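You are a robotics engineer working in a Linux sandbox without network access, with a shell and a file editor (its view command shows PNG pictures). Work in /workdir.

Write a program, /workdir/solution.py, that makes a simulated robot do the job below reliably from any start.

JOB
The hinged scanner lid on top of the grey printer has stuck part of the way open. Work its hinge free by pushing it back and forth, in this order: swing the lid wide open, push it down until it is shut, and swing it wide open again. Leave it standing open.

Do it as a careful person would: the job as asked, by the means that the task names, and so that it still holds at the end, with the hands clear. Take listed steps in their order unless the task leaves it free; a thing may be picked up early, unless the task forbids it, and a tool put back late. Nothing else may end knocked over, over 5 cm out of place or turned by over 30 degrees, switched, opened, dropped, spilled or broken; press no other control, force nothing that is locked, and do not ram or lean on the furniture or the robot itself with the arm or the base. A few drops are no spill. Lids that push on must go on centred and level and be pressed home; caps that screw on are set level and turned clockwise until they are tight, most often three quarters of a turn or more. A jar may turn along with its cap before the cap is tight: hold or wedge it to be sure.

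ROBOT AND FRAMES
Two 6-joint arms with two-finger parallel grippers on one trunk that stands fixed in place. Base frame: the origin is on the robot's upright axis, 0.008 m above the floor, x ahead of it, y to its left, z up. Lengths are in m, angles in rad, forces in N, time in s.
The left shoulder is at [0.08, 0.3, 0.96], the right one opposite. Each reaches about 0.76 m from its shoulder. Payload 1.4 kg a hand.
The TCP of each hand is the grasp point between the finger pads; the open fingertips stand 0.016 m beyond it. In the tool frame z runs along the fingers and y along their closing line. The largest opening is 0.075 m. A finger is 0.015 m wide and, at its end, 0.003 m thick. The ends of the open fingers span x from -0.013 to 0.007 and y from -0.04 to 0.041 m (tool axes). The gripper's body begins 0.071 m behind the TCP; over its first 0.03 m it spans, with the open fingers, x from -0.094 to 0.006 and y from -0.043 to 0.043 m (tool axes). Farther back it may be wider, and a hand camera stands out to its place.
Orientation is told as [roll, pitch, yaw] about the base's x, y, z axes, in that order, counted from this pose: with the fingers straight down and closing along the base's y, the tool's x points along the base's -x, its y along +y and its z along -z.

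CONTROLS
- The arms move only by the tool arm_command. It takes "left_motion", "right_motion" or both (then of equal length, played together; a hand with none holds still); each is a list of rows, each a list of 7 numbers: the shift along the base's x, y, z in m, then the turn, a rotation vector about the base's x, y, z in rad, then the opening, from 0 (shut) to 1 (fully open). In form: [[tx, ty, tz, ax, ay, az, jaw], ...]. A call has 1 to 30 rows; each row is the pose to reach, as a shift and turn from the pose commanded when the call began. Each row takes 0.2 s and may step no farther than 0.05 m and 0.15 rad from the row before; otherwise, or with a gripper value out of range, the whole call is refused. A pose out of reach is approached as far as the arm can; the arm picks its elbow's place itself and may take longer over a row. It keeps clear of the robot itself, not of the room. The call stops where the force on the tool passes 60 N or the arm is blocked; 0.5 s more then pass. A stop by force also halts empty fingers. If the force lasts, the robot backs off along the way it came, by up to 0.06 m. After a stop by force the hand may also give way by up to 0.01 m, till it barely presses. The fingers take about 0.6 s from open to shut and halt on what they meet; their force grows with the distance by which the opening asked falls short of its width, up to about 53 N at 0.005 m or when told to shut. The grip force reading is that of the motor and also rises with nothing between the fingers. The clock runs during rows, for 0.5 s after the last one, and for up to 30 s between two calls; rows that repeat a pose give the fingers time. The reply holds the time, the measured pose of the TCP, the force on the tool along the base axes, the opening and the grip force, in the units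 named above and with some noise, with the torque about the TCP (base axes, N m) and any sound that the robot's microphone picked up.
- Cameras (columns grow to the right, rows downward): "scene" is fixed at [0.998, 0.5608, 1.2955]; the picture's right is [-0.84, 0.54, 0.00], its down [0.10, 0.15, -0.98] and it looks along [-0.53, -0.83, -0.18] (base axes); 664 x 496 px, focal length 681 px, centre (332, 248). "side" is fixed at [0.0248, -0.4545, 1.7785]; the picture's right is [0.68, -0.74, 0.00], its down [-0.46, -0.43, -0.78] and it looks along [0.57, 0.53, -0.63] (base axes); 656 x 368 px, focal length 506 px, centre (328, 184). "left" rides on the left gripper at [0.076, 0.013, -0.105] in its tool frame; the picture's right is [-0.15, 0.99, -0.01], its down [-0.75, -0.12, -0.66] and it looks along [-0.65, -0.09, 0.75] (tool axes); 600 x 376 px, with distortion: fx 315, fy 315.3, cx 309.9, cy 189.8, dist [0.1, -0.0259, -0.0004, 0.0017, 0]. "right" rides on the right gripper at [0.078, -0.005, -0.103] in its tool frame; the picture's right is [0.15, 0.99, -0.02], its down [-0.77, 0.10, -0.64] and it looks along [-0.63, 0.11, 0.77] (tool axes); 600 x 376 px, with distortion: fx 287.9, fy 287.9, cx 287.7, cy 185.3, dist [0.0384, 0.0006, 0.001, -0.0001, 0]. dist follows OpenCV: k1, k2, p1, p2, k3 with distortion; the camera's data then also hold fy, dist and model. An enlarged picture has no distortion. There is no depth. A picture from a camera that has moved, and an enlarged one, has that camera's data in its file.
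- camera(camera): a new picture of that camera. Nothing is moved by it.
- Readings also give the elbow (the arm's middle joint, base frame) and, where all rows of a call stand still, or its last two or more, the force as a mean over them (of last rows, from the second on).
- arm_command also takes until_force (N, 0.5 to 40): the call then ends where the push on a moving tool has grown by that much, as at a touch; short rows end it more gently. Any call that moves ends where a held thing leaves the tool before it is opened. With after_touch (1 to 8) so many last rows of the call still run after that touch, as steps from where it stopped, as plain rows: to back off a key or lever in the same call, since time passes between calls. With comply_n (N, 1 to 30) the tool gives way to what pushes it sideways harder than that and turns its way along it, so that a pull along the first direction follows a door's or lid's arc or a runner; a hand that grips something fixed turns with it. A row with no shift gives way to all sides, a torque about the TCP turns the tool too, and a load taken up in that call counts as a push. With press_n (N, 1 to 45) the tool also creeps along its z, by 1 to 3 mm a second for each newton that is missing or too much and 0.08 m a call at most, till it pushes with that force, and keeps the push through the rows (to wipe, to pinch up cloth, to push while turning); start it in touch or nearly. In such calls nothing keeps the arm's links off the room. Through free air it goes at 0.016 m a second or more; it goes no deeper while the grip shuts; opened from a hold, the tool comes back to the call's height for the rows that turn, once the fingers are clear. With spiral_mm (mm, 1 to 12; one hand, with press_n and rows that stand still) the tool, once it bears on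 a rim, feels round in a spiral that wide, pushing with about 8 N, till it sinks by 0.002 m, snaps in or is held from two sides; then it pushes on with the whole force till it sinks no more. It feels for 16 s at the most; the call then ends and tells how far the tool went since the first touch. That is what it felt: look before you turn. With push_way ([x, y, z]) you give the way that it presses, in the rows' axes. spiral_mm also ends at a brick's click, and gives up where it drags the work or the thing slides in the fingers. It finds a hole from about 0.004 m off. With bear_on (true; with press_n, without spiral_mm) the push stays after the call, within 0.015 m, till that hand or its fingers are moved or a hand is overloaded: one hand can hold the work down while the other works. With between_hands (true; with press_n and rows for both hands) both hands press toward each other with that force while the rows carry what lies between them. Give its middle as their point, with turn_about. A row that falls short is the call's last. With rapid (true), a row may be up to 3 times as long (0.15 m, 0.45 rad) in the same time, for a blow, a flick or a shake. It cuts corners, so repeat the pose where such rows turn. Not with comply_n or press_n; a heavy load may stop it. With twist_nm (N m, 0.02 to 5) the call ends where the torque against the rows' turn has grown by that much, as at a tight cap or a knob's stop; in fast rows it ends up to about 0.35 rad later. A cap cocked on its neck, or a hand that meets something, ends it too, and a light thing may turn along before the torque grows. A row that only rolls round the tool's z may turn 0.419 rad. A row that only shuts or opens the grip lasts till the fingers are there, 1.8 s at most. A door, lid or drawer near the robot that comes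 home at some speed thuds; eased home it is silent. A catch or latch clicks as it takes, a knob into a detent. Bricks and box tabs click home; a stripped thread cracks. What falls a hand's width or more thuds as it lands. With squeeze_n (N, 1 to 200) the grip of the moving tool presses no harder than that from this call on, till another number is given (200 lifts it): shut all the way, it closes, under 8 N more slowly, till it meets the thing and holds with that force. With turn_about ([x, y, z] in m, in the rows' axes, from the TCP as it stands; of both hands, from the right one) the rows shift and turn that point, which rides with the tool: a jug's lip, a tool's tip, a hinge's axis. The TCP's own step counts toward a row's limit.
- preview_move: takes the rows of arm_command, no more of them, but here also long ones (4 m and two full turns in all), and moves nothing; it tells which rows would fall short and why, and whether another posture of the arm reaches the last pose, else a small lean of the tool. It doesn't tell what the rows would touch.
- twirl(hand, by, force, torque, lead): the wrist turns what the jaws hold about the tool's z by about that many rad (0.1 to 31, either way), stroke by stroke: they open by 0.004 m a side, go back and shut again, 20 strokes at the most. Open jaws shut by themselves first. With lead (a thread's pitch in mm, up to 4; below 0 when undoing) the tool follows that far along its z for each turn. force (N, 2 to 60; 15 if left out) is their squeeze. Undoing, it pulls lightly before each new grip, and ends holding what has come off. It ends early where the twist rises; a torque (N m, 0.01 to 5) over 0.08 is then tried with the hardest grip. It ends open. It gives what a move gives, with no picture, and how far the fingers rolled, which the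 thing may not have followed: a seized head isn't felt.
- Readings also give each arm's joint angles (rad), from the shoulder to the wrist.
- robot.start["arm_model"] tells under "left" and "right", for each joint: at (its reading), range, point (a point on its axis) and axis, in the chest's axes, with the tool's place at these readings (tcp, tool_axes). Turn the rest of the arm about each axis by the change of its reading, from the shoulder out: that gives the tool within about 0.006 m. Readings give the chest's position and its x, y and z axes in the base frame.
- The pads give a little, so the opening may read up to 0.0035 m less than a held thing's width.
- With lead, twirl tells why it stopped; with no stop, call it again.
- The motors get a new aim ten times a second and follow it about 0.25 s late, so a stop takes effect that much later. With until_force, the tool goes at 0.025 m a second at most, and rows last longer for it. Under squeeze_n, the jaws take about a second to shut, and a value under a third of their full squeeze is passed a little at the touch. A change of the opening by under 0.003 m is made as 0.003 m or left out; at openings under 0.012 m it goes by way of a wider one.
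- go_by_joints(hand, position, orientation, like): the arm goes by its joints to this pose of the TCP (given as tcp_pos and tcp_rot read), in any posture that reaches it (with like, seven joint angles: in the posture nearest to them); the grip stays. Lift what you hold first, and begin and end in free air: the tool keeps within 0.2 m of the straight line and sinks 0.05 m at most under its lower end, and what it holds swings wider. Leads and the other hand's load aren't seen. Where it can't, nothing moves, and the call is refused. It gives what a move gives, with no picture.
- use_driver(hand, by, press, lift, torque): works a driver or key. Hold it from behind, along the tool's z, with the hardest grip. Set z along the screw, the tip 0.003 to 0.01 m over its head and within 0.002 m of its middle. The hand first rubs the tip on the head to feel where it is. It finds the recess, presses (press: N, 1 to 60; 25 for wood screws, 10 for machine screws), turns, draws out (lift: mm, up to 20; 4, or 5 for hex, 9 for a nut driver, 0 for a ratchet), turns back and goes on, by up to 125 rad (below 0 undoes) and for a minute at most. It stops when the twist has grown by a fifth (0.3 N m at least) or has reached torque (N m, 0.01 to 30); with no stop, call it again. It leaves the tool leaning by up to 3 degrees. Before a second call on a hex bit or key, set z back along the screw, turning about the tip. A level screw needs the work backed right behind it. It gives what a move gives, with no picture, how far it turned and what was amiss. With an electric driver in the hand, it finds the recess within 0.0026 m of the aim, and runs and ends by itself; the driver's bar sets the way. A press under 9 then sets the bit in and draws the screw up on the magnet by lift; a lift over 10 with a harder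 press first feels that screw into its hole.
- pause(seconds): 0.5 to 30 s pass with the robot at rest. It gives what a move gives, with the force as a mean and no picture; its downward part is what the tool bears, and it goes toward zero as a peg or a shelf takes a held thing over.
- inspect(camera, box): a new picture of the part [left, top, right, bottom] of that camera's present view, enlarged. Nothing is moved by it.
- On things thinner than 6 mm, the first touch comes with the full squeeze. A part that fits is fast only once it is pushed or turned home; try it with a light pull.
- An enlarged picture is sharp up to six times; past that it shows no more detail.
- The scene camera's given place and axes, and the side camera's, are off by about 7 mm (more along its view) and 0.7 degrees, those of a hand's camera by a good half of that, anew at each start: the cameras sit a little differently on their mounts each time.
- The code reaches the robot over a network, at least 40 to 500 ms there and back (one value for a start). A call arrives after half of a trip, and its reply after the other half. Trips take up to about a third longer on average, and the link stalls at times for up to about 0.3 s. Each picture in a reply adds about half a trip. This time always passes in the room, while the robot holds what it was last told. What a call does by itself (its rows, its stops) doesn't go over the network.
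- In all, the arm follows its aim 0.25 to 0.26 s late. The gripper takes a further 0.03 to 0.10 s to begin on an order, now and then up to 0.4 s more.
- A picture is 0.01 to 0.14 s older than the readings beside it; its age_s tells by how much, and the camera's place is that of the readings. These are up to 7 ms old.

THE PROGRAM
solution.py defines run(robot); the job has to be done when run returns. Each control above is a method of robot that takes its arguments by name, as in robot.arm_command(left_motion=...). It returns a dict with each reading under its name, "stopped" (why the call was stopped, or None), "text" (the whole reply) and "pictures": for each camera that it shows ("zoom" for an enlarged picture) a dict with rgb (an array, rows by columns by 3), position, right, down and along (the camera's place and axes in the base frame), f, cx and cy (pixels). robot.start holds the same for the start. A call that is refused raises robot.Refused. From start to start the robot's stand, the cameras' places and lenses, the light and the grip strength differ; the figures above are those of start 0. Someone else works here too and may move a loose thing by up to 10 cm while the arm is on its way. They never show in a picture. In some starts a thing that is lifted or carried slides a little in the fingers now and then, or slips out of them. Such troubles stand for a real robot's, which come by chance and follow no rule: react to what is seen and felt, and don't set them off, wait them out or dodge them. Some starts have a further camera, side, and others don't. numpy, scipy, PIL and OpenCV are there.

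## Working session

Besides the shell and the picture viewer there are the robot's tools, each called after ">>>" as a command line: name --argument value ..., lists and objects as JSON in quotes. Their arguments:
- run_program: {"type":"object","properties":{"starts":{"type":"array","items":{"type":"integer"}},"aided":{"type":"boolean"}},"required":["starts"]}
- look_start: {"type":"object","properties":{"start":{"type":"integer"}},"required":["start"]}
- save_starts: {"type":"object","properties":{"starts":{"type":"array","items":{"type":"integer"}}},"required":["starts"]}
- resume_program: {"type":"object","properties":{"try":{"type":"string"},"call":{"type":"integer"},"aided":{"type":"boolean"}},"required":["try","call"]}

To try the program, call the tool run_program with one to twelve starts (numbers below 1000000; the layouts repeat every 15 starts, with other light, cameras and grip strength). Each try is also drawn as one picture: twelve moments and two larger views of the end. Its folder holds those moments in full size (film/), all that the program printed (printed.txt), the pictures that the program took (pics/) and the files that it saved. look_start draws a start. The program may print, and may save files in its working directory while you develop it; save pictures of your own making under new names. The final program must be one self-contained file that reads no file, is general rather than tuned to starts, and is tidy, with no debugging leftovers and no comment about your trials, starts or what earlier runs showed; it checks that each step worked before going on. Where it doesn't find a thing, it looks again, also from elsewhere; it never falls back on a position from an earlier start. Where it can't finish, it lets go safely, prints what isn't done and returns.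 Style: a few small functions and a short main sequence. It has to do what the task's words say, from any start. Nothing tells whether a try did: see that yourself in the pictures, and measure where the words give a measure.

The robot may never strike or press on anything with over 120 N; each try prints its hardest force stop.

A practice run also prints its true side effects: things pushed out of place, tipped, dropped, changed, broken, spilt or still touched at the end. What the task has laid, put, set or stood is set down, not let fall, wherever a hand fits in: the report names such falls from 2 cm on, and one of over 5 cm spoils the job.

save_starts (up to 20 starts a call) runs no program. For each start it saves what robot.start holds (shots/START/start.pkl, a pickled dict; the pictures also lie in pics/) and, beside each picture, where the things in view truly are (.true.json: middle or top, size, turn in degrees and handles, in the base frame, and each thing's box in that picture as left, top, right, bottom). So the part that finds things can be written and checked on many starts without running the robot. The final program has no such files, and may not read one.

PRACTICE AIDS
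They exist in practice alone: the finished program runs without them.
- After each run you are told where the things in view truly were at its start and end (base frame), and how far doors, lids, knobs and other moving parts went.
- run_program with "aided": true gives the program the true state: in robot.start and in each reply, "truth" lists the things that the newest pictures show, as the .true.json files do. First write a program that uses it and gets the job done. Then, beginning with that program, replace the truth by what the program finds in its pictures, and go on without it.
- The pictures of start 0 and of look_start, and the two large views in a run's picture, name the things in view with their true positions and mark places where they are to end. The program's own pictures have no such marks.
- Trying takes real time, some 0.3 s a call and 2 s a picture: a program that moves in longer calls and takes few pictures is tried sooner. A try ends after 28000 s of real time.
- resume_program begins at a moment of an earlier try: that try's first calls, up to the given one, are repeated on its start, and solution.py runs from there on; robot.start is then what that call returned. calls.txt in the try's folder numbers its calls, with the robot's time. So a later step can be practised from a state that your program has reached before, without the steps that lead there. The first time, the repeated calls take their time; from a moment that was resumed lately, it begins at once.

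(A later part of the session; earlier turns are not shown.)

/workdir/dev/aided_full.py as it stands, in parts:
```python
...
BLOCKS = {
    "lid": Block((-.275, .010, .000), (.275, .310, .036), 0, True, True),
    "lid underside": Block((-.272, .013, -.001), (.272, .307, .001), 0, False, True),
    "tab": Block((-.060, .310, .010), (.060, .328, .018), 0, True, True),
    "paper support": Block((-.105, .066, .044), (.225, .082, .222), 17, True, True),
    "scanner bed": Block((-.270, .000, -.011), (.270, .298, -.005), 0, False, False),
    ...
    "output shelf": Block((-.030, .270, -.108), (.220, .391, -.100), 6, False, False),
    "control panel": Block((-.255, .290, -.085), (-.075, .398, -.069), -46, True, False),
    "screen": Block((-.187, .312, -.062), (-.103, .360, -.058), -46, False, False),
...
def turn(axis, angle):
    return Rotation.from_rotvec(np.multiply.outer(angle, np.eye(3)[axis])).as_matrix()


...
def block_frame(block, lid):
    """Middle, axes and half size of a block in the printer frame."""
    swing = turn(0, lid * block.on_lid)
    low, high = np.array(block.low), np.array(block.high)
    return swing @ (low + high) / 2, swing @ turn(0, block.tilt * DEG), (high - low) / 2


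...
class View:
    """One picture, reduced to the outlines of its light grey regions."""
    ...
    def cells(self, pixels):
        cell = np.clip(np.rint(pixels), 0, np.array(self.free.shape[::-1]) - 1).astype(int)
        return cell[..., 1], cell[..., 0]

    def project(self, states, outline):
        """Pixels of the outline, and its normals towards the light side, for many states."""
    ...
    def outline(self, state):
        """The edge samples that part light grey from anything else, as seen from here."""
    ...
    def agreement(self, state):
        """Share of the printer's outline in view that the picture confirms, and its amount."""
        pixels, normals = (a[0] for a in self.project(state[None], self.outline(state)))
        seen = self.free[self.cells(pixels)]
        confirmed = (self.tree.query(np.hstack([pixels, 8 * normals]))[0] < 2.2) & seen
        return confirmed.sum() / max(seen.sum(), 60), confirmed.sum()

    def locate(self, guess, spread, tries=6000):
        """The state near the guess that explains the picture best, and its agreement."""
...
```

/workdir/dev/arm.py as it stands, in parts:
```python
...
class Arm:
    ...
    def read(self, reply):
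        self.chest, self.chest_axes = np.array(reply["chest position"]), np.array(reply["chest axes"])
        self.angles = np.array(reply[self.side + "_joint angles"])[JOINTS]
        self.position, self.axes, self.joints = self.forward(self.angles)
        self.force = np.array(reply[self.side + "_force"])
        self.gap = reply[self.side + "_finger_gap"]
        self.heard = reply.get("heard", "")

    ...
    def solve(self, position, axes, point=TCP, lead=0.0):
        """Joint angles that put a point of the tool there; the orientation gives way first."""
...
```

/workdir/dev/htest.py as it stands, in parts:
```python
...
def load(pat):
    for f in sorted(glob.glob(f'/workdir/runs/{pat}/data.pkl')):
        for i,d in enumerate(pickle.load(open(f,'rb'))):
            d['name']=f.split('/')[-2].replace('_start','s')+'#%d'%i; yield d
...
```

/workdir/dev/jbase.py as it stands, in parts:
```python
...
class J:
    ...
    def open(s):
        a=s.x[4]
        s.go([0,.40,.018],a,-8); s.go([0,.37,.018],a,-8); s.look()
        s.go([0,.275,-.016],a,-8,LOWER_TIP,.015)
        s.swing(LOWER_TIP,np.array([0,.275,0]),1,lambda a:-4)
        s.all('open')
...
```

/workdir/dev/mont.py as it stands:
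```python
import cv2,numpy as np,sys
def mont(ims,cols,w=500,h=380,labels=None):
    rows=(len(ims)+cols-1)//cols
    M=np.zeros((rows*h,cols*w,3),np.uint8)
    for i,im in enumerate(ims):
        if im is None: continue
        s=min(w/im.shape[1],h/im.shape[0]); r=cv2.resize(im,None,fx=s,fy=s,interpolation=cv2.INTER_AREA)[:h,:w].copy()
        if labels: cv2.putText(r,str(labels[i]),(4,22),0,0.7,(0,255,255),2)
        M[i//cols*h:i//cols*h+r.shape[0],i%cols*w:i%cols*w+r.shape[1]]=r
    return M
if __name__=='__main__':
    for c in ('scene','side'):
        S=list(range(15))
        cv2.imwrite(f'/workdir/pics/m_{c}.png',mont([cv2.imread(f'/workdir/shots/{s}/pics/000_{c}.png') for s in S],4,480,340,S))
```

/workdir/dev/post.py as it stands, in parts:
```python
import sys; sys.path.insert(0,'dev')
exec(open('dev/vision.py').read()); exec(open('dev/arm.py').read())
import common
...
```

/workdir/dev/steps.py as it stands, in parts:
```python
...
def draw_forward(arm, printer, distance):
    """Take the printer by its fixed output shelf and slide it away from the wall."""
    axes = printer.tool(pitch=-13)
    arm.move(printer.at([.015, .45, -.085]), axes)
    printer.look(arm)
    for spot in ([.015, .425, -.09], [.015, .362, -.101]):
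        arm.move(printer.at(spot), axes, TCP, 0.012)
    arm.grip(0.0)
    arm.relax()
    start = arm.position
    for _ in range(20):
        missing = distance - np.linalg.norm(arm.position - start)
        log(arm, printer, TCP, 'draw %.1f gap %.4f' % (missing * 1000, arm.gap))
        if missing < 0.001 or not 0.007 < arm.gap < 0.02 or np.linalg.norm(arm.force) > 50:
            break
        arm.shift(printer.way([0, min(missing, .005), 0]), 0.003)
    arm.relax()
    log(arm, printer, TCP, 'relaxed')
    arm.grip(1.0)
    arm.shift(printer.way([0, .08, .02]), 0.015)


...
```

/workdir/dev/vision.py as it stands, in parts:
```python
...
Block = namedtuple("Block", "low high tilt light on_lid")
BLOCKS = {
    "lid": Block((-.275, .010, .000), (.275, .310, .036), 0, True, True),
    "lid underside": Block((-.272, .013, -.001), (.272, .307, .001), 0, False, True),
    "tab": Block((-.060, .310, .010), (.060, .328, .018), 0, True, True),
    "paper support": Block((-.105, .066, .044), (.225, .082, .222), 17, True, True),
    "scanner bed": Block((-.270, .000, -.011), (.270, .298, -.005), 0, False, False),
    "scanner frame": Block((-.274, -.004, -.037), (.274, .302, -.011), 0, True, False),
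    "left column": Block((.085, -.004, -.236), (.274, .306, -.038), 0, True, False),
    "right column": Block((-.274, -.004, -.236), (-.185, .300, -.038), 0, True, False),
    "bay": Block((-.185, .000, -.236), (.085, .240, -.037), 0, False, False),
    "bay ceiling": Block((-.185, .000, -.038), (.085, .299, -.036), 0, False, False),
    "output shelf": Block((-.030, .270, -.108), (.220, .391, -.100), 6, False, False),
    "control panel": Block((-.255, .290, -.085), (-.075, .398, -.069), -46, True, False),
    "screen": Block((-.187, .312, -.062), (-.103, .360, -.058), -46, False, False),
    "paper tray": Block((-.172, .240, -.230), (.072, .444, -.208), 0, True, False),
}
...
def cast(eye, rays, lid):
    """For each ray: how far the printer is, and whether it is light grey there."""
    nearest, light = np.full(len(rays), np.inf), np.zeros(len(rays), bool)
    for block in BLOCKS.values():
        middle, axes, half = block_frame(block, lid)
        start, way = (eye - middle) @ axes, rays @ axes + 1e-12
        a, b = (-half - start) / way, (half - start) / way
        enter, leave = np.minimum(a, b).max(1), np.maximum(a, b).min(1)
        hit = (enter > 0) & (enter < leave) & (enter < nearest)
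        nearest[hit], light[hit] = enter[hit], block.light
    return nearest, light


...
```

View /workdir/pics/hfit.png

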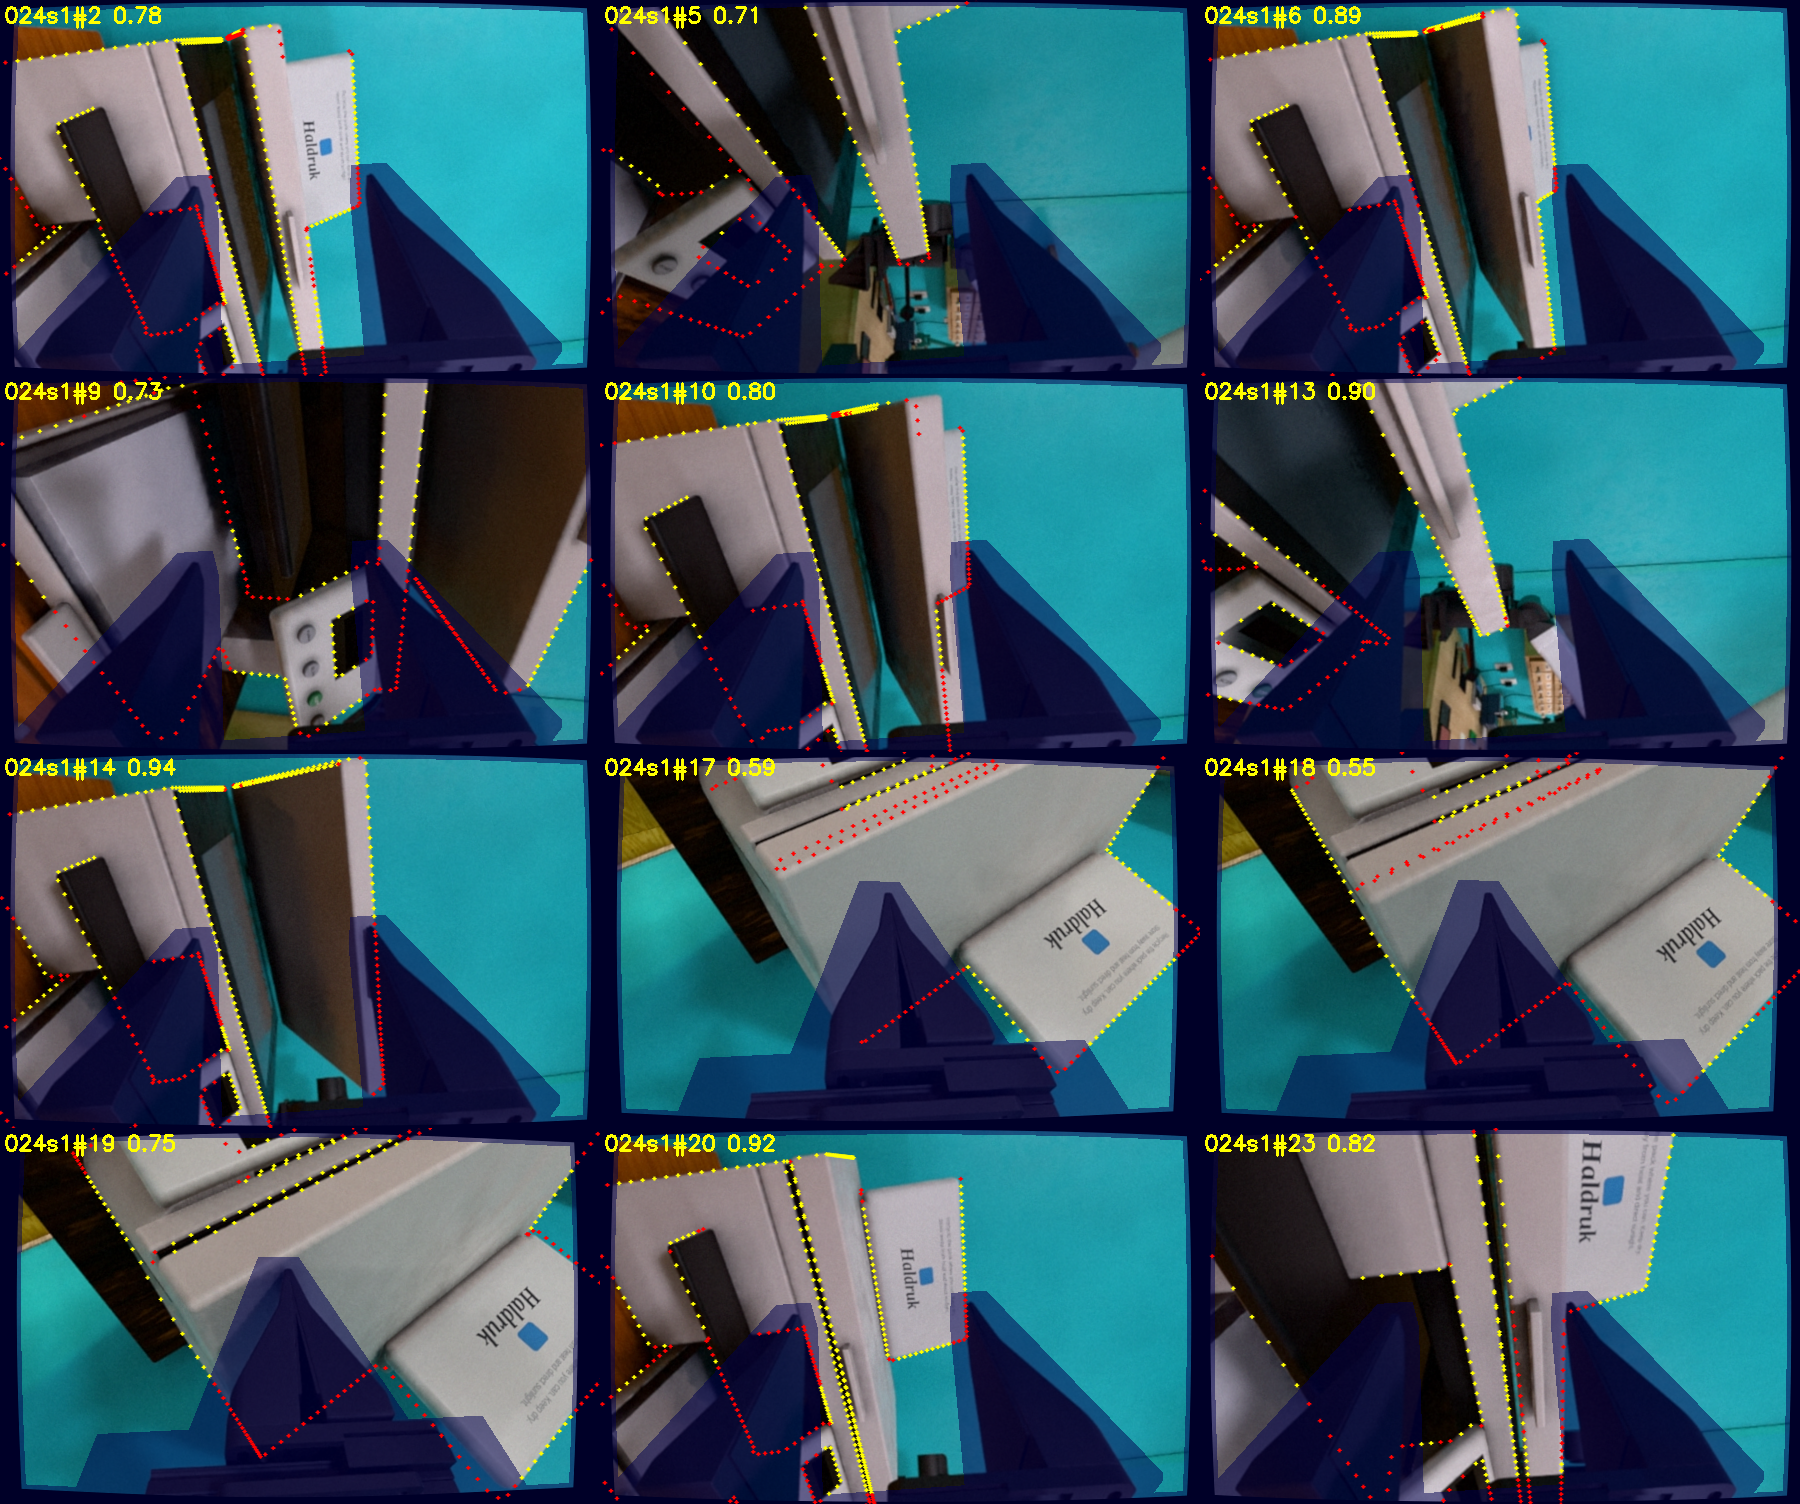

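```bash
cd /workdir && python3 dev/lsum.py 024 | grep -E "^0|==|draw" && cat > dev/cal0.py <<'EOF'
# per-picture fits with the true lid angle; keeps edge points for the calibration
from htest import *
from multiprocessing import Pool
def one(d):
    hand=d['c'] in('left','right')
    v=V.View(d['pic'],d['hidden']+([] if hand else d.get('other',[])),d['pivot'])
    S=np.array([.008,.008,.008,.002,.0002,.04,.04,.04]) if hand else np.array([.008,.008,.008,.002,.0002,.01,.01,.01])
    x,q=v.locate(d['x'],S,3000)
    v.distance=None
    return dict(name=d['name'],c=d['c'],tag=d['tag'],v=v,x=x,g=d['x'],S=S,q=q,axes=d.get('axes'))
if __name__=='__main__':
    D=[d for p in('017_*','021_*','024_*') for d in load(p)]
    D=[d for i,d in enumerate(D) if d['c'] in('left','right') or d['tag'] in('start','open2','shut')]
    print(len(D))
    with Pool(2) as p: R=p.map(one,D)
    pickle.dump(R,open('/workdir/dev/cal0.pkl','wb'))
    for c in('left','right','scene','side'): print(c,np.sort([r['q'] for r in R if r['c']==c]).round(2))
EOF
cd dev && OMP_NUM_THREADS=1 OPENBLAS_NUM_THREADS=1 python3 cal0.py
```

```text
024_start1
== view lid 12.0 mid [0. 0. 0.] yaw 0.0
== open1 lid 21.4 mid [ 0. -0. 0.] yaw -0.0
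  draw gap 0.013 0.012 left -3.0 F -17 max -22 z -0.108
== drawn lid 21.1 mid [-0.008 0.047 0. ] yaw 0.4
== open2 lid 34.8 mid [-0.008 0.047 0. ] yaw 0.4
== shut lid -0.0 mid [-0.008 0.047 0. ] yaw 0.4
== ajar lid 9.2 mid [-0.008 0.046 0. ] yaw 0.2
== open3 lid 34.7 mid [-0.008 0.047 0. ] yaw 0.4
024_start2
== view lid 12.0 mid [0. 0. 0.] yaw 0.0
== open1 lid 21.4 mid [ 0. -0. 0.] yaw -0.0
  draw gap 0.0118 0.0115 left -1.6 F -22 max -28 z -0.125
== drawn lid 21.1 mid [-0.007 0.044 0. ] yaw 0.7
024_start6
== view lid 11.0 mid [-0. 0. 0.] yaw 0.0
== open1 lid 21.4 mid [ 0. -0. 0.] yaw -0.0
  draw gap 0.0129 0.0122 left 0.5 F -22 max -24 z -0.109
== drawn lid 21.1 mid [-0.007 0.041 0. ] yaw 0.4
== open2 lid 33.4 mid [-0.007 0.041 0. ] yaw 0.4
== shut lid -0.0 mid [-0.006 0.041 0. ] yaw 0.3
== ajar lid 4.4 mid [-0.007 0.041 0. ] yaw 0.3
024_start7
== view lid 12.0 mid [0. 0. 0.] yaw 0.0
== open1 lid 21.4 mid [ 0. -0. 0.] yaw -0.0
  draw gap 0.0123 0.0112 left -1.5 F -23 max -27 z -0.102
== drawn lid 21.1 mid [-0.007 0.045 0. ] yaw 0.4
== open2 lid 34.4 mid [-0.007 0.045 0. ] yaw 0.4
== shut lid -0.0 mid [-0.007 0.045 0. ] yaw 0.4
== ajar lid 4.6 mid [-0.006 0.045 0. ] yaw 0.3
024_start8
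== view lid 13.7 mid [0. 0. 0.] yaw 0.0
== open1 lid 21.4 mid [-0. -0. 0.] yaw 0.1
  draw gap 0.0139 0.0119 left 0.6 F -15 max -17 z -0.094
== drawn lid 21.2 mid [-0.006 0.043 0. ] yaw -0.4
== open2 lid 33.5 mid [-0.006 0.043 0. ] yaw -0.2
== shut lid -0.0 mid [-0.006 0.043 0. ] yaw -0.3
== ajar lid 4.5 mid [-0.005 0.042 0. ] yaw -0.5
137
left [0.52 0.56 0.57 0.58 0.59 0.6  0.6  0.61 0.63 0.65 0.66 0.66 0.67 0.67 0.68 0.69 0.69 0.7  0.7  0.71 0.71 0.71 0.71 0.72 0.72 0.73 0.74 0.74 0.74 0.74 0.75 0.75 0.75 0.76 0.76 0.77 0.77 0.77 0.78
 0.8  0.8  0.8  0.8  0.8  0.8  0.8  0.81 0.81 0.81 0.82 0.82 0.82 0.82 0.83 0.84 0.84 0.84 0.84 0.84 0.84 0.85 0.85 0.86 0.86 0.86 0.87 0.87 0.87 0.87 0.88 0.89 0.89 0.89 0.89 0.9  0.9  0.91 0.92
 0.92 0.93 0.93 0.93 0.94 0.94 0.95 0.95 0.96]
right [0.55 0.58 0.68 0.69 0.71 0.71 0.71 0.72 0.73 0.74 0.84 0.86]
scene [0.78 0.78 0.79 0.79 0.8  0.82 0.83 0.83 0.83 0.84 0.86 0.87 0.88 0.89 0.91 0.92 0.92 0.92 0.98]
side [0.7  0.72 0.74 0.77 0.79 0.82 0.83 0.84 0.84 0.87 0.88 0.88 0.9  0.91 0.91 0.94 0.95 0.95 0.96]
```

```bash
cd /workdir/dev && cat > cal1.py <<'EOF'
from htest import *
from itertools import product
from scipy.spatial.transform import Rotation as Rot
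R=[r for r in pickle.load(open('cal0.pkl','rb')) if r['q']>.62]
names=list(V.BLOCKS); B0=np.array([[*b.low,*b.high,b.tilt*V.DEG] for b in V.BLOCKS.values()]); B=B0.copy()
PS=np.tile([.006]*6+[1e-5],(len(B),1))
for n in('paper support','output shelf','control panel','screen'): PS[names.index(n),6]=.05
PS[0,:6]=.001
def setB(B):
    for n,b in zip(names,B): V.BLOCKS[n]=V.BLOCKS[n]._replace(low=tuple(b[:3]),high=tuple(b[3:6]),tilt=b[6]/V.DEG)
ID=[];CO=[];AX=[]
for k,b in enumerate(V.BLOCKS.values()):
    m,a,h=V.block_frame(b,0.)
    for axis,p,q in product(range(3),(-1,1),(-1,1)):
        c=int(2*h[axis]/.012)
        for i in range(c): ID.append(k);CO.append(np.roll([(2*i+1)/c-1,p,q],axis));AX.append(axis)
ID,CO,AX=map(np.array,(ID,CO,AX)); ON=np.array([b.on_lid for b in V.BLOCKS.values()])[ID]
def pts(B):
    b=B[ID]; A=V.turn(0,b[:,6]); return (b[:,:3]+b[:,3:6])/2+np.einsum('nij,nj->ni',A,CO*(b[:,3:6]-b[:,:3])/2),A[np.arange(len(ID)),:,AX]
for it,reach in enumerate((6,6,5,5,4,4,3,3,3,2.5,2.5,2.5)):
    setB(B); P,W=pts(B); V.EDGES=[P,W,ON]; tree=V.cKDTree(P)
    dP=[(pts(B+1e-5*np.eye(7)[j])[0]-P) for j in range(7)]
    H=np.diag(1/PS.ravel()**2); g=((B-B0)/PS**2).ravel(); keep=[]; res=[]
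    for r in R:
        v,x=r['v'],r['x']; o=v.outline(x); px,n=(a[0] for a in v.project(x[None],o))
        miss,ix=v.tree.query(np.hstack([px,8*n])); near=(miss<reach)&v.free[v.cells(px)]
        o=[a[near] for a in o]; n=n[near]; sp=v.spots[ix[near]]; k=tree.query(o[0])[1]
        f=lambda x,p:((v.project(x[None],[p,o[1],o[2]])[0][0]-sp)*n).sum(1)
        e=f(x,o[0]); w=1/np.sqrt(1+(e/(reach/3))**2)/2; res+=list(e)
        Jx=np.column_stack([(f(x+1e-5*d,o[0])-e)/1e-5 for d in np.eye(8)])*w[:,None]
        Jb=np.zeros((len(e),B.size))
        for j in range(7): Jb[np.arange(len(e)),ID[k]*7+j]=(f(x,o[0]+dP[j][k])-e)/1e-5*w
        A=np.linalg.inv(Jx.T@Jx+np.diag(1/r['S']**2)); gx=Jx.T@(e*w)+(x-r['g'])/r['S']**2; C=Jb.T@Jx
        H+=Jb.T@Jb-C@A@C.T; g+=Jb.T@(e*w)-C@A@gx; keep.append((A,gx,C))
    db=-np.linalg.solve(H,g); B+=db.reshape(B.shape)
    for r,(A,gx,C) in zip(R,keep): r['x']=r['x']-A@(gx+C.T@db)
    print(it,len(res),np.std(res).round(3),flush=True)
sd=np.sqrt(np.diag(np.linalg.inv(H))).reshape(B.shape); k=[1000]*6+[57.3]
for n,b,b0,s in zip(names,B,B0,sd): print('%-14s'%n,(b*k).round(1),' d',((b-b0)*k).round(1),' sd',(s*k).round(1))
setB(B); V.EDGES=[*pts(B),ON]
for r in R: r['q2']=r['v'].agreement(r['x'])[0]
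for c in('left','right','scene','side'): print(c,np.mean([r['q'] for r in R if r['c']==c]),np.mean([r['q2'] for r in R if r['c']==c]))
for r in R:
    if r['c'] in('left','right') and r['name'][:3]=='024': print(r['name'],r['c'],r['tag'],'%.2f'%r['q2'],((r['x']-r['g'])[:3]@V.turn(2,r['g'][3])*1000).round(),np.degrees(r['x'][5:]@r['axes']).round(1))
EOF
OMP_NUM_THREADS=1 python3 cal1.py
```

```text
0 23192 1.161
1 29832 0.969
2 29058 0.636
3 29744 0.629
4 29319 0.514
5 29339 0.506
6 28930 0.435
7 28860 0.432
8 29057 0.435
9 28540 0.401
10 28541 0.399
11 28575 0.397
lid            [-275.1    6.8   -2.8  278.4  306.3   36.8    0. ]  d [-0.1 -3.2 -2.8  3.4 -3.7  0.8  0. ]  sd [0.6 0.6 0.4 0.5 0.3 0.4 0. ]
lid underside  [-272.    24.8   -2.9  273.2  306.1   -8.    -0. ]  d [ 0.  11.8 -1.9  1.2 -0.9 -9.  -0. ]  sd [6.  1.4 0.4 0.6 0.3 0.5 0. ]
tab            [-58.3 310.    9.8  60.  326.4  16.9  -0. ]  d [ 1.7  0.  -0.2 -0.  -1.6 -1.1 -0. ]  sd [3.5 6.  0.8 6.  0.6 1.2 0. ]
paper support  [-102.7   63.3   41.4  225.9   74.6  215.7   14.2]  d [ 2.3 -2.7 -2.6  0.9 -7.4 -6.3 -2.8]  sd [0.6 0.8 0.6 0.6 0.6 0.5 0.2]
scanner bed    [-268.4    0.   -12.8  271.9  296.5   -8.2    0. ]  d [ 1.6  0.  -1.8  1.9 -1.5 -3.2  0. ]  sd [0.9 6.  0.4 0.6 0.4 1.6 0. ]
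scanner frame  [-275.1   -5.9  -40.2  276.8  298.7  -12.8   -0. ]  d [-1.1 -1.9 -3.2  2.8 -3.3 -1.8 -0. ]  sd [0.7 5.3 0.5 0.5 0.4 0.4 0. ]
left column    [  87.7  -12.3 -238.4  276.2  303.9  -42.7   -0. ]  d [ 2.7 -8.3 -2.4  2.2 -2.1 -4.7 -0. ]  sd [0.6 3.5 0.9 0.5 0.9 1.  0. ]
right column   [-272.7  -18.8 -240.1 -183.3  285.1  -38.     0. ]  d [  1.3 -14.8  -4.1   1.7 -14.9  -0.    0. ]  sd [0.7 1.3 2.1 3.  1.  6.  0. ]
bay            [-185.    -0.  -236.    86.1  239.1  -37.     0. ]  d [ 0.  -0.   0.   1.1 -0.9  0.   0. ]  sd [6.  6.  6.  1.7 5.5 6.  0. ]
bay ceiling    [-185.    -0.   -40.2   85.   298.7  -36.    -0. ]  d [-0.  -0.  -2.2 -0.  -0.3  0.  -0. ]  sd [6.  6.  0.5 6.  0.4 6.  0. ]
output shelf   [ -28.5  264.9 -110.2  220.7  390.2 -106.3    5.4]  d [ 1.5 -5.1 -2.2  0.7 -0.8 -6.3 -0.7]  sd [0.8 1.6 0.7 0.5 0.5 1.  0.5]
control panel  [-253.   286.3  -89.   -75.3  394.1  -75.7  -48.1]  d [ 2.  -3.7 -4.  -0.3 -3.9 -6.7 -2.1]  sd [0.7 0.4 0.7 0.7 0.5 0.6 0.3]
screen         [-185.5  308.7  -61.2 -101.7  357.9  -61.2  -47.4]  d [ 1.5 -3.3  0.8  1.3 -2.1 -3.2 -1.4]  sd [0.6 0.4 0.5 0.6 0.4 0.5 0.4]
paper tray     [-173.8  239.7 -229.3   74.6  443.1 -212.8    0. ]  d [-1.8 -0.3  0.7  2.6 -0.9 -4.8  0. ]  sd [1.  1.7 0.8 0.6 0.6 1.3 0. ]
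left 0.8063035452044202 0.8237117842355703
right 0.7413892553661434 0.77579782379595
scene 0.8551470453539429 0.8755726893997328
side 0.8520702349488369 0.882765488341126
024s1#2 left view 0.88 [ 2. -3. -4.] [-0.8 -0.3  3. ]
024s1#6 left open1 0.94 [ 3. -4. -6.] [-0.7 -0.4  3.2]
024s1#9 left near 0.66 [-1. -3. -5.] [-0.9  0.4  3.1]
024s1#10 left drawn 0.93 [ 3. -4. -5.] [-0.7 -0.2  3.1]
024s1#13 left near 0.85 [ 0. -2. -4.] [-0.   0.1  3.2]
024s1#14 left open2 0.85 [ 3. -5. -2.] [-1.4 -0.2  3.1]
024s1#18 right near 0.87 [ 8. -7. -3.] [-3.1 -0.7 -3.5]
024s1#19 right near 0.84 [ 1. -8. -4.] [-2.9 -1.  -3.3]
024s1#20 left shut 0.92 [ 3. -4. -5.] [-0.9 -0.1  3.1]
024s1#23 left near 0.67 [ 1. -5. -5.] [-0.7  0.1  3.1]
024s1#24 left ajar 0.88 [ 2. -2. -4.] [-0.9 -0.4  3. ]
024s1#27 left near 0.84 [-0. -1. -5.] [ 0.  -0.1  3.3]
024s1#28 left open3 0.85 [ 3. -5. -2.] [-1.4 -0.2  3.1]
024s2#2 left view 0.90 [ 16. -23. -19.] [-3.8 -1.9  4.3]
024s2#5 left near 0.67 [  5.  -5. -20.] [ 0.7 -2.4  2.5]
024s2#6 left open1 0.93 [ 16. -23. -20.] [-3.8 -2.   4.5]
024s2#9 left near 0.79 [ 10. -23. -22.] [-5.2 -0.8  3.2]
024s2#10 left drawn 0.91 [ 18. -25. -20.] [-3.8 -1.6  4.5]
024s2#13 left near 0.82 [ 10. -21. -19.] [-2.7 -1.2  4.4]
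024s6#2 left view 0.93 [ 3.  5. -4.] [-1.3  1.2  3. ]
024s6#5 left near 0.87 [ 5.  4. -2.] [-0.2  1.6  3.5]
024s6#6 left open1 0.94 [ 4.  4. -5.] [-1.3  1.1  3.2]
024s6#9 left near 0.66 [ 3.  2. -4.] [-0.9  2.   3.5]
024s6#10 left drawn 0.94 [ 4.  5. -5.] [-1.2  1.3  3.2]
024s6#13 left near 0.82 [ 4.  4. -3.] [-0.3  1.7  3.5]
024s6#14 left open2 0.88 [ 3.  3. -4.] [-1.7  1.3  3.2]
024s6#18 right near 0.76 [3. 1. 1.] [ 1.4  0.2 -4.4]
024s6#19 right near 0.79 [ 3.  1. -1.] [ 1.6  0.2 -4.1]
024s6#20 left shut 0.93 [ 3.  4. -4.] [-1.5  1.4  3.2]
024s6#23 left near 0.80 [-2. -7. -8.] [-0.1  1.3  3.1]
024s6#24 left ajar 0.94 [ 2.  5. -5.] [-1.3  1.3  3.2]
024s7#2 left view 0.91 [5. 1. 0.] [-0.6  0.2 -2.1]
024s7#5 left near 0.82 [ 6. -3.  1.] [-0.2  0.8 -1.8]
024s7#6 left open1 0.88 [ 5.  1. -1.] [-0.5  0.1 -2. ]
024s7#9 left near 0.74 [ 3. -3. -0.] [-0.7  0.8 -2. ]
024s7#10 left drawn 0.90 [ 6.  1. -1.] [-0.6  0.3 -2. ]
024s7#13 left near 0.85 [ 5. -3.  1.] [-0.2  0.9 -1.9]
024s7#14 left open2 0.81 [6. 0. 1.] [-1.1  0.1 -2. ]
024s7#17 right near 0.72 [ 3.  2. 11.] [ 3.9 -1.  -2.1]
024s7#18 right near 0.76 [ 2.  0. 10.] [ 4.1 -0.9 -2.3]
024s7#19 right near 0.71 [ 2.  2. 10.] [ 3.6 -0.7 -1.9]
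024s7#20 left shut 0.94 [ 7.  0. -1.] [-0.8  0.5 -2. ]
024s7#23 left near 0.73 [  5. -10.  -1.] [-0.2  2.6 -2. ]
024s7#24 left ajar 0.94 [ 4.  2. -1.] [-0.6  0.2 -2. ]
024s8#2 left view 0.90 [-5. 11.  6.] [ 0.9  1.9 -2.6]
024s8#6 left open1 0.89 [-5. 10.  5.] [ 1.   1.8 -2.6]
024s8#9 left near 0.66 [-6.  8.  7.] [ 1.3  2.2 -1.9]
024s8#10 left drawn 0.98 [-8. 11.  5.] [ 1.1  1.6 -2.5]
024s8#14 left open2 0.70 [-7.  9.  7.] [ 0.4  1.7 -2.8]
024s8#17 right near 0.73 [ 6. -1. -4.] [-1.  -0.4  1.9]
024s8#18 right near 0.82 [ 5. -3. -5.] [-1.  -0.2  1.6]
024s8#19 right near 0.76 [ 5. -2. -5.] [-1.1 -0.1  1.8]
024s8#20 left shut 0.90 [-8. 11.  5.] [ 0.8  1.7 -2.7]
024s8#23 left near 0.76 [-8.  3.  5.] [ 1.6  4.2 -2.3]
024s8#24 left ajar 0.81 [-6. -4. -3.] [ 1.8  2.6 -2.4]
```

```bash
cd /workdir/dev && cp vision.py vision_old.py && python3 - <<'EOF'
s=open('vision.py').read()
a=s.index('BLOCKS = {'); b=s.index('}\n',a)+2
s=s[:a]+'''BLOCKS = {
    "lid": Block((-.276, .008, -.002), (.277, .307, .037), 0, True, True),
    "tab": Block((-.060, .307, .010), (.060, .327, .017), 0, True, True),
    "paper support": Block((-.104, .064, .040), (.225, .075, .216), 14.3, True, True),
    "scanner bed": Block((-.270, .000, -.012), (.270, .296, -.007), 0, False, False),
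    "scanner frame": Block((-.276, -.005, -.040), (.276, .299, -.012), 0, True, False),
    "left column": Block((.086, -.010, -.238), (.275, .304, -.040), 0, True, False),
    "right column": Block((-.274, -.010, -.238), (-.185, .290, -.040), 0, True, False),
    "bay": Block((-.185, .000, -.238), (.086, .240, -.040), 0, False, False),
    "output shelf": Block((-.030, .266, -.111), (.220, .391, -.105), 5.4, False, False),
    "control panel": Block((-.254, .287, -.088), (-.076, .395, -.075), -48, True, False),
    "screen": Block((-.187, .309, -.062), (-.103, .359, -.060), -48, False, False),
    "paper tray": Block((-.175, .240, -.229), (.074, .444, -.212), 0, True, False),
}
'''+s[b:]
s=s.replace('''        nearest[hit], light[hit] = enter[hit], block.light
''','''        from_below = a[hit, 2] == enter[hit]
        nearest[hit], light[hit] = enter[hit], block.light & ~from_below
''')
open('vision.py','w').write(s)
EOF
sed -i "s/^PS\[0,:6\]=.001/PS[0,:6]=.001; PS[1,:6]=.0005/" cal1.py && sed -i 's/^for r in R:\n    if r/XX/' cal1.py && OMP_NUM_THREADS=1 python3 cal1.py | head -28; cd .. && python3 dev/htest.py 024_start8
```

```text
0 24138 1.622
1 25878 0.98
2 24090 0.696
3 25107 0.761
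4 24558 0.591
5 24990 0.563
6 25034 0.503
7 24584 0.476
8 25091 0.497
9 24483 0.437
10 24717 0.454
11 24509 0.44
lid            [-275.5    6.7   -3.   278.5  306.2   36.8   -0. ]  d [ 0.5 -1.3 -1.   1.5 -0.8 -0.2 -0. ]  sd [0.6 0.6 0.3 0.5 0.3 0.3 0. ]
tab            [-59.9 306.4   9.3  60.1 326.2  17.    0. ]  d [ 0.1 -0.6 -0.7  0.1 -0.8  0.   0. ]  sd [0.5 0.4 0.3 0.5 0.3 0.4 0. ]
paper support  [-100.7   59.    36.8  225.2   77.6  214.6   14.6]  d [ 3.3 -5.  -3.2  0.2  2.6 -1.4  0.3]  sd [0.6 0.8 0.4 0.7 0.6 0.5 0.2]
scanner bed    [-268.8  -11.7  -13.   273.   296.6   -9.1    0. ]  d [  1.2 -11.7  -1.    3.    0.6  -2.1   0. ]  sd [0.9 2.2 0.3 0.5 0.3 0.9 0. ]
scanner frame  [-275.8  -19.2  -40.2  277.8  298.9  -12.9   -0. ]  d [  0.2 -14.2  -0.2   1.8  -0.1  -0.9  -0. ]  sd [0.7 1.3 0.4 0.5 0.3 0.3 0. ]
left column    [  88.2  -14.7 -239.4  277.1  303.7  -42.3   -0. ]  d [ 2.2 -4.7 -1.4  2.1 -0.3 -2.3 -0. ]  sd [0.6 3.4 0.8 0.5 0.9 0.8 0. ]
right column   [-273.   -19.3 -241.1 -183.4  285.4  -40.     0. ]  d [ 1.  -9.3 -3.1  1.6 -4.6 -0.   0. ]  sd [0.7 1.3 2.2 2.7 1.1 6.  0. ]
bay            [-185.     0.  -238.    86.7  238.5  -40.     0. ]  d [ 0.   0.  -0.   0.7 -1.5 -0.   0. ]  sd [6.  6.  6.  1.7 5.6 6.  0. ]
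output shelf   [ -28.4  266.1 -111.   221.3  390.1 -107.1    5.4]  d [ 1.6  0.1  0.   1.3 -0.9 -2.1  0. ]  sd [0.8 6.  0.7 0.5 0.5 1.  0.5]
control panel  [-253.1  286.4  -89.1  -74.9  394.3  -76.   -48.1]  d [ 0.9 -0.6 -1.1  1.1 -0.7 -1.  -0.1]  sd [0.7 0.4 0.6 0.7 0.5 0.5 0.3]
screen         [-185.4  308.8  -61.3 -101.4  358.   -61.3  -47.5]  d [ 1.6 -0.2  0.7  1.6 -1.  -1.3  0.5]  sd [0.6 0.4 0.4 0.6 0.4 0.4 0.4]
paper tray     [-174.2  238.3 -229.7   75.1  443.6 -213.7    0. ]  d [ 0.8 -1.7 -0.7  1.1 -0.4 -1.7  0. ]  sd [1.  1.8 0.8 0.6 0.6 1.2 0. ]
left 0.8063035452044202 0.9004082948728179
right 0.7413892553661434 0.8283079100670886
scene 0.8551470453539429 0.9459773930771128
side 0.8520702349488369 0.912264424380292
024s8#2 left view q 0.83 n 154 [-6. 11.  5.] yaw -0.1 lid -0.0 (13.7) [ 1.   1.6 -2.6] t 2.2
024s8#5 left near q 0.85 n 88 [-4. 14.  6.] yaw -0.1 lid -0.1 (13.7) [ 2.   1.5 -2.8] t 1.7
024s8#6 left open1 q 0.87 n 163 [-5. 10.  4.] yaw 0.1 lid -0.2 (21.4) [ 1.1  1.9 -2.6] t 1.9
024s8#9 left near q 0.72 n 71 [-12.  -3.   4.] yaw -0.5 lid 0.1 (21.4) [ 2.8  2.4 -1.6] t 1.9
024s8#10 left drawn q 0.66 n 155 [-12. -23.  55.] yaw 0.3 lid -5.7 (21.2) [-3.6  1.7 -3.3] t 2.1
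024s8#13 left near q 0.87 n 99 [-7. 14.  6.] yaw -0.7 lid -0.0 (21.2) [ 1.8  0.8 -2.8] t 1.9
024s8#14 left open2 q 0.87 n 111 [-0.  1.  6.] yaw 1.6 lid 0.3 (33.5) [ 0.1  3.1 -2.8] t 2.0
024s8#17 right near q 0.89 n 76 [ 6. -0. -6.] yaw 0.2 lid -0.4 (1.9) [-0.8 -0.2  1.8] t 1.4
024s8#18 right near q 0.87 n 79 [ 5. -5. -6.] yaw -0.5 lid -0.8 (1.9) [-0.7 -0.3  2.1] t 1.3
024s8#19 right near q 0.76 n 97 [ 6.  1. -6.] yaw 0.6 lid 0.1 (1.9) [-1.   0.3  1.3] t 1.5
024s8#20 left shut q 0.75 n 153 [-9. 11.  4.] yaw 0.0 lid 0.0 (-0.0) [ 0.9  1.5 -2.8] t 1.7
024s8#23 left near q 0.84 n 128 [-11.   2.   4.] yaw -1.5 lid 0.3 (-0.0) [ 2.1  2.4 -2.3] t 2.1
024s8#24 left ajar q 0.88 n 183 [-9. 13.  4.] yaw -0.1 lid 0.0 (4.5) [ 0.9  1.4 -2.7] t 1.8
```

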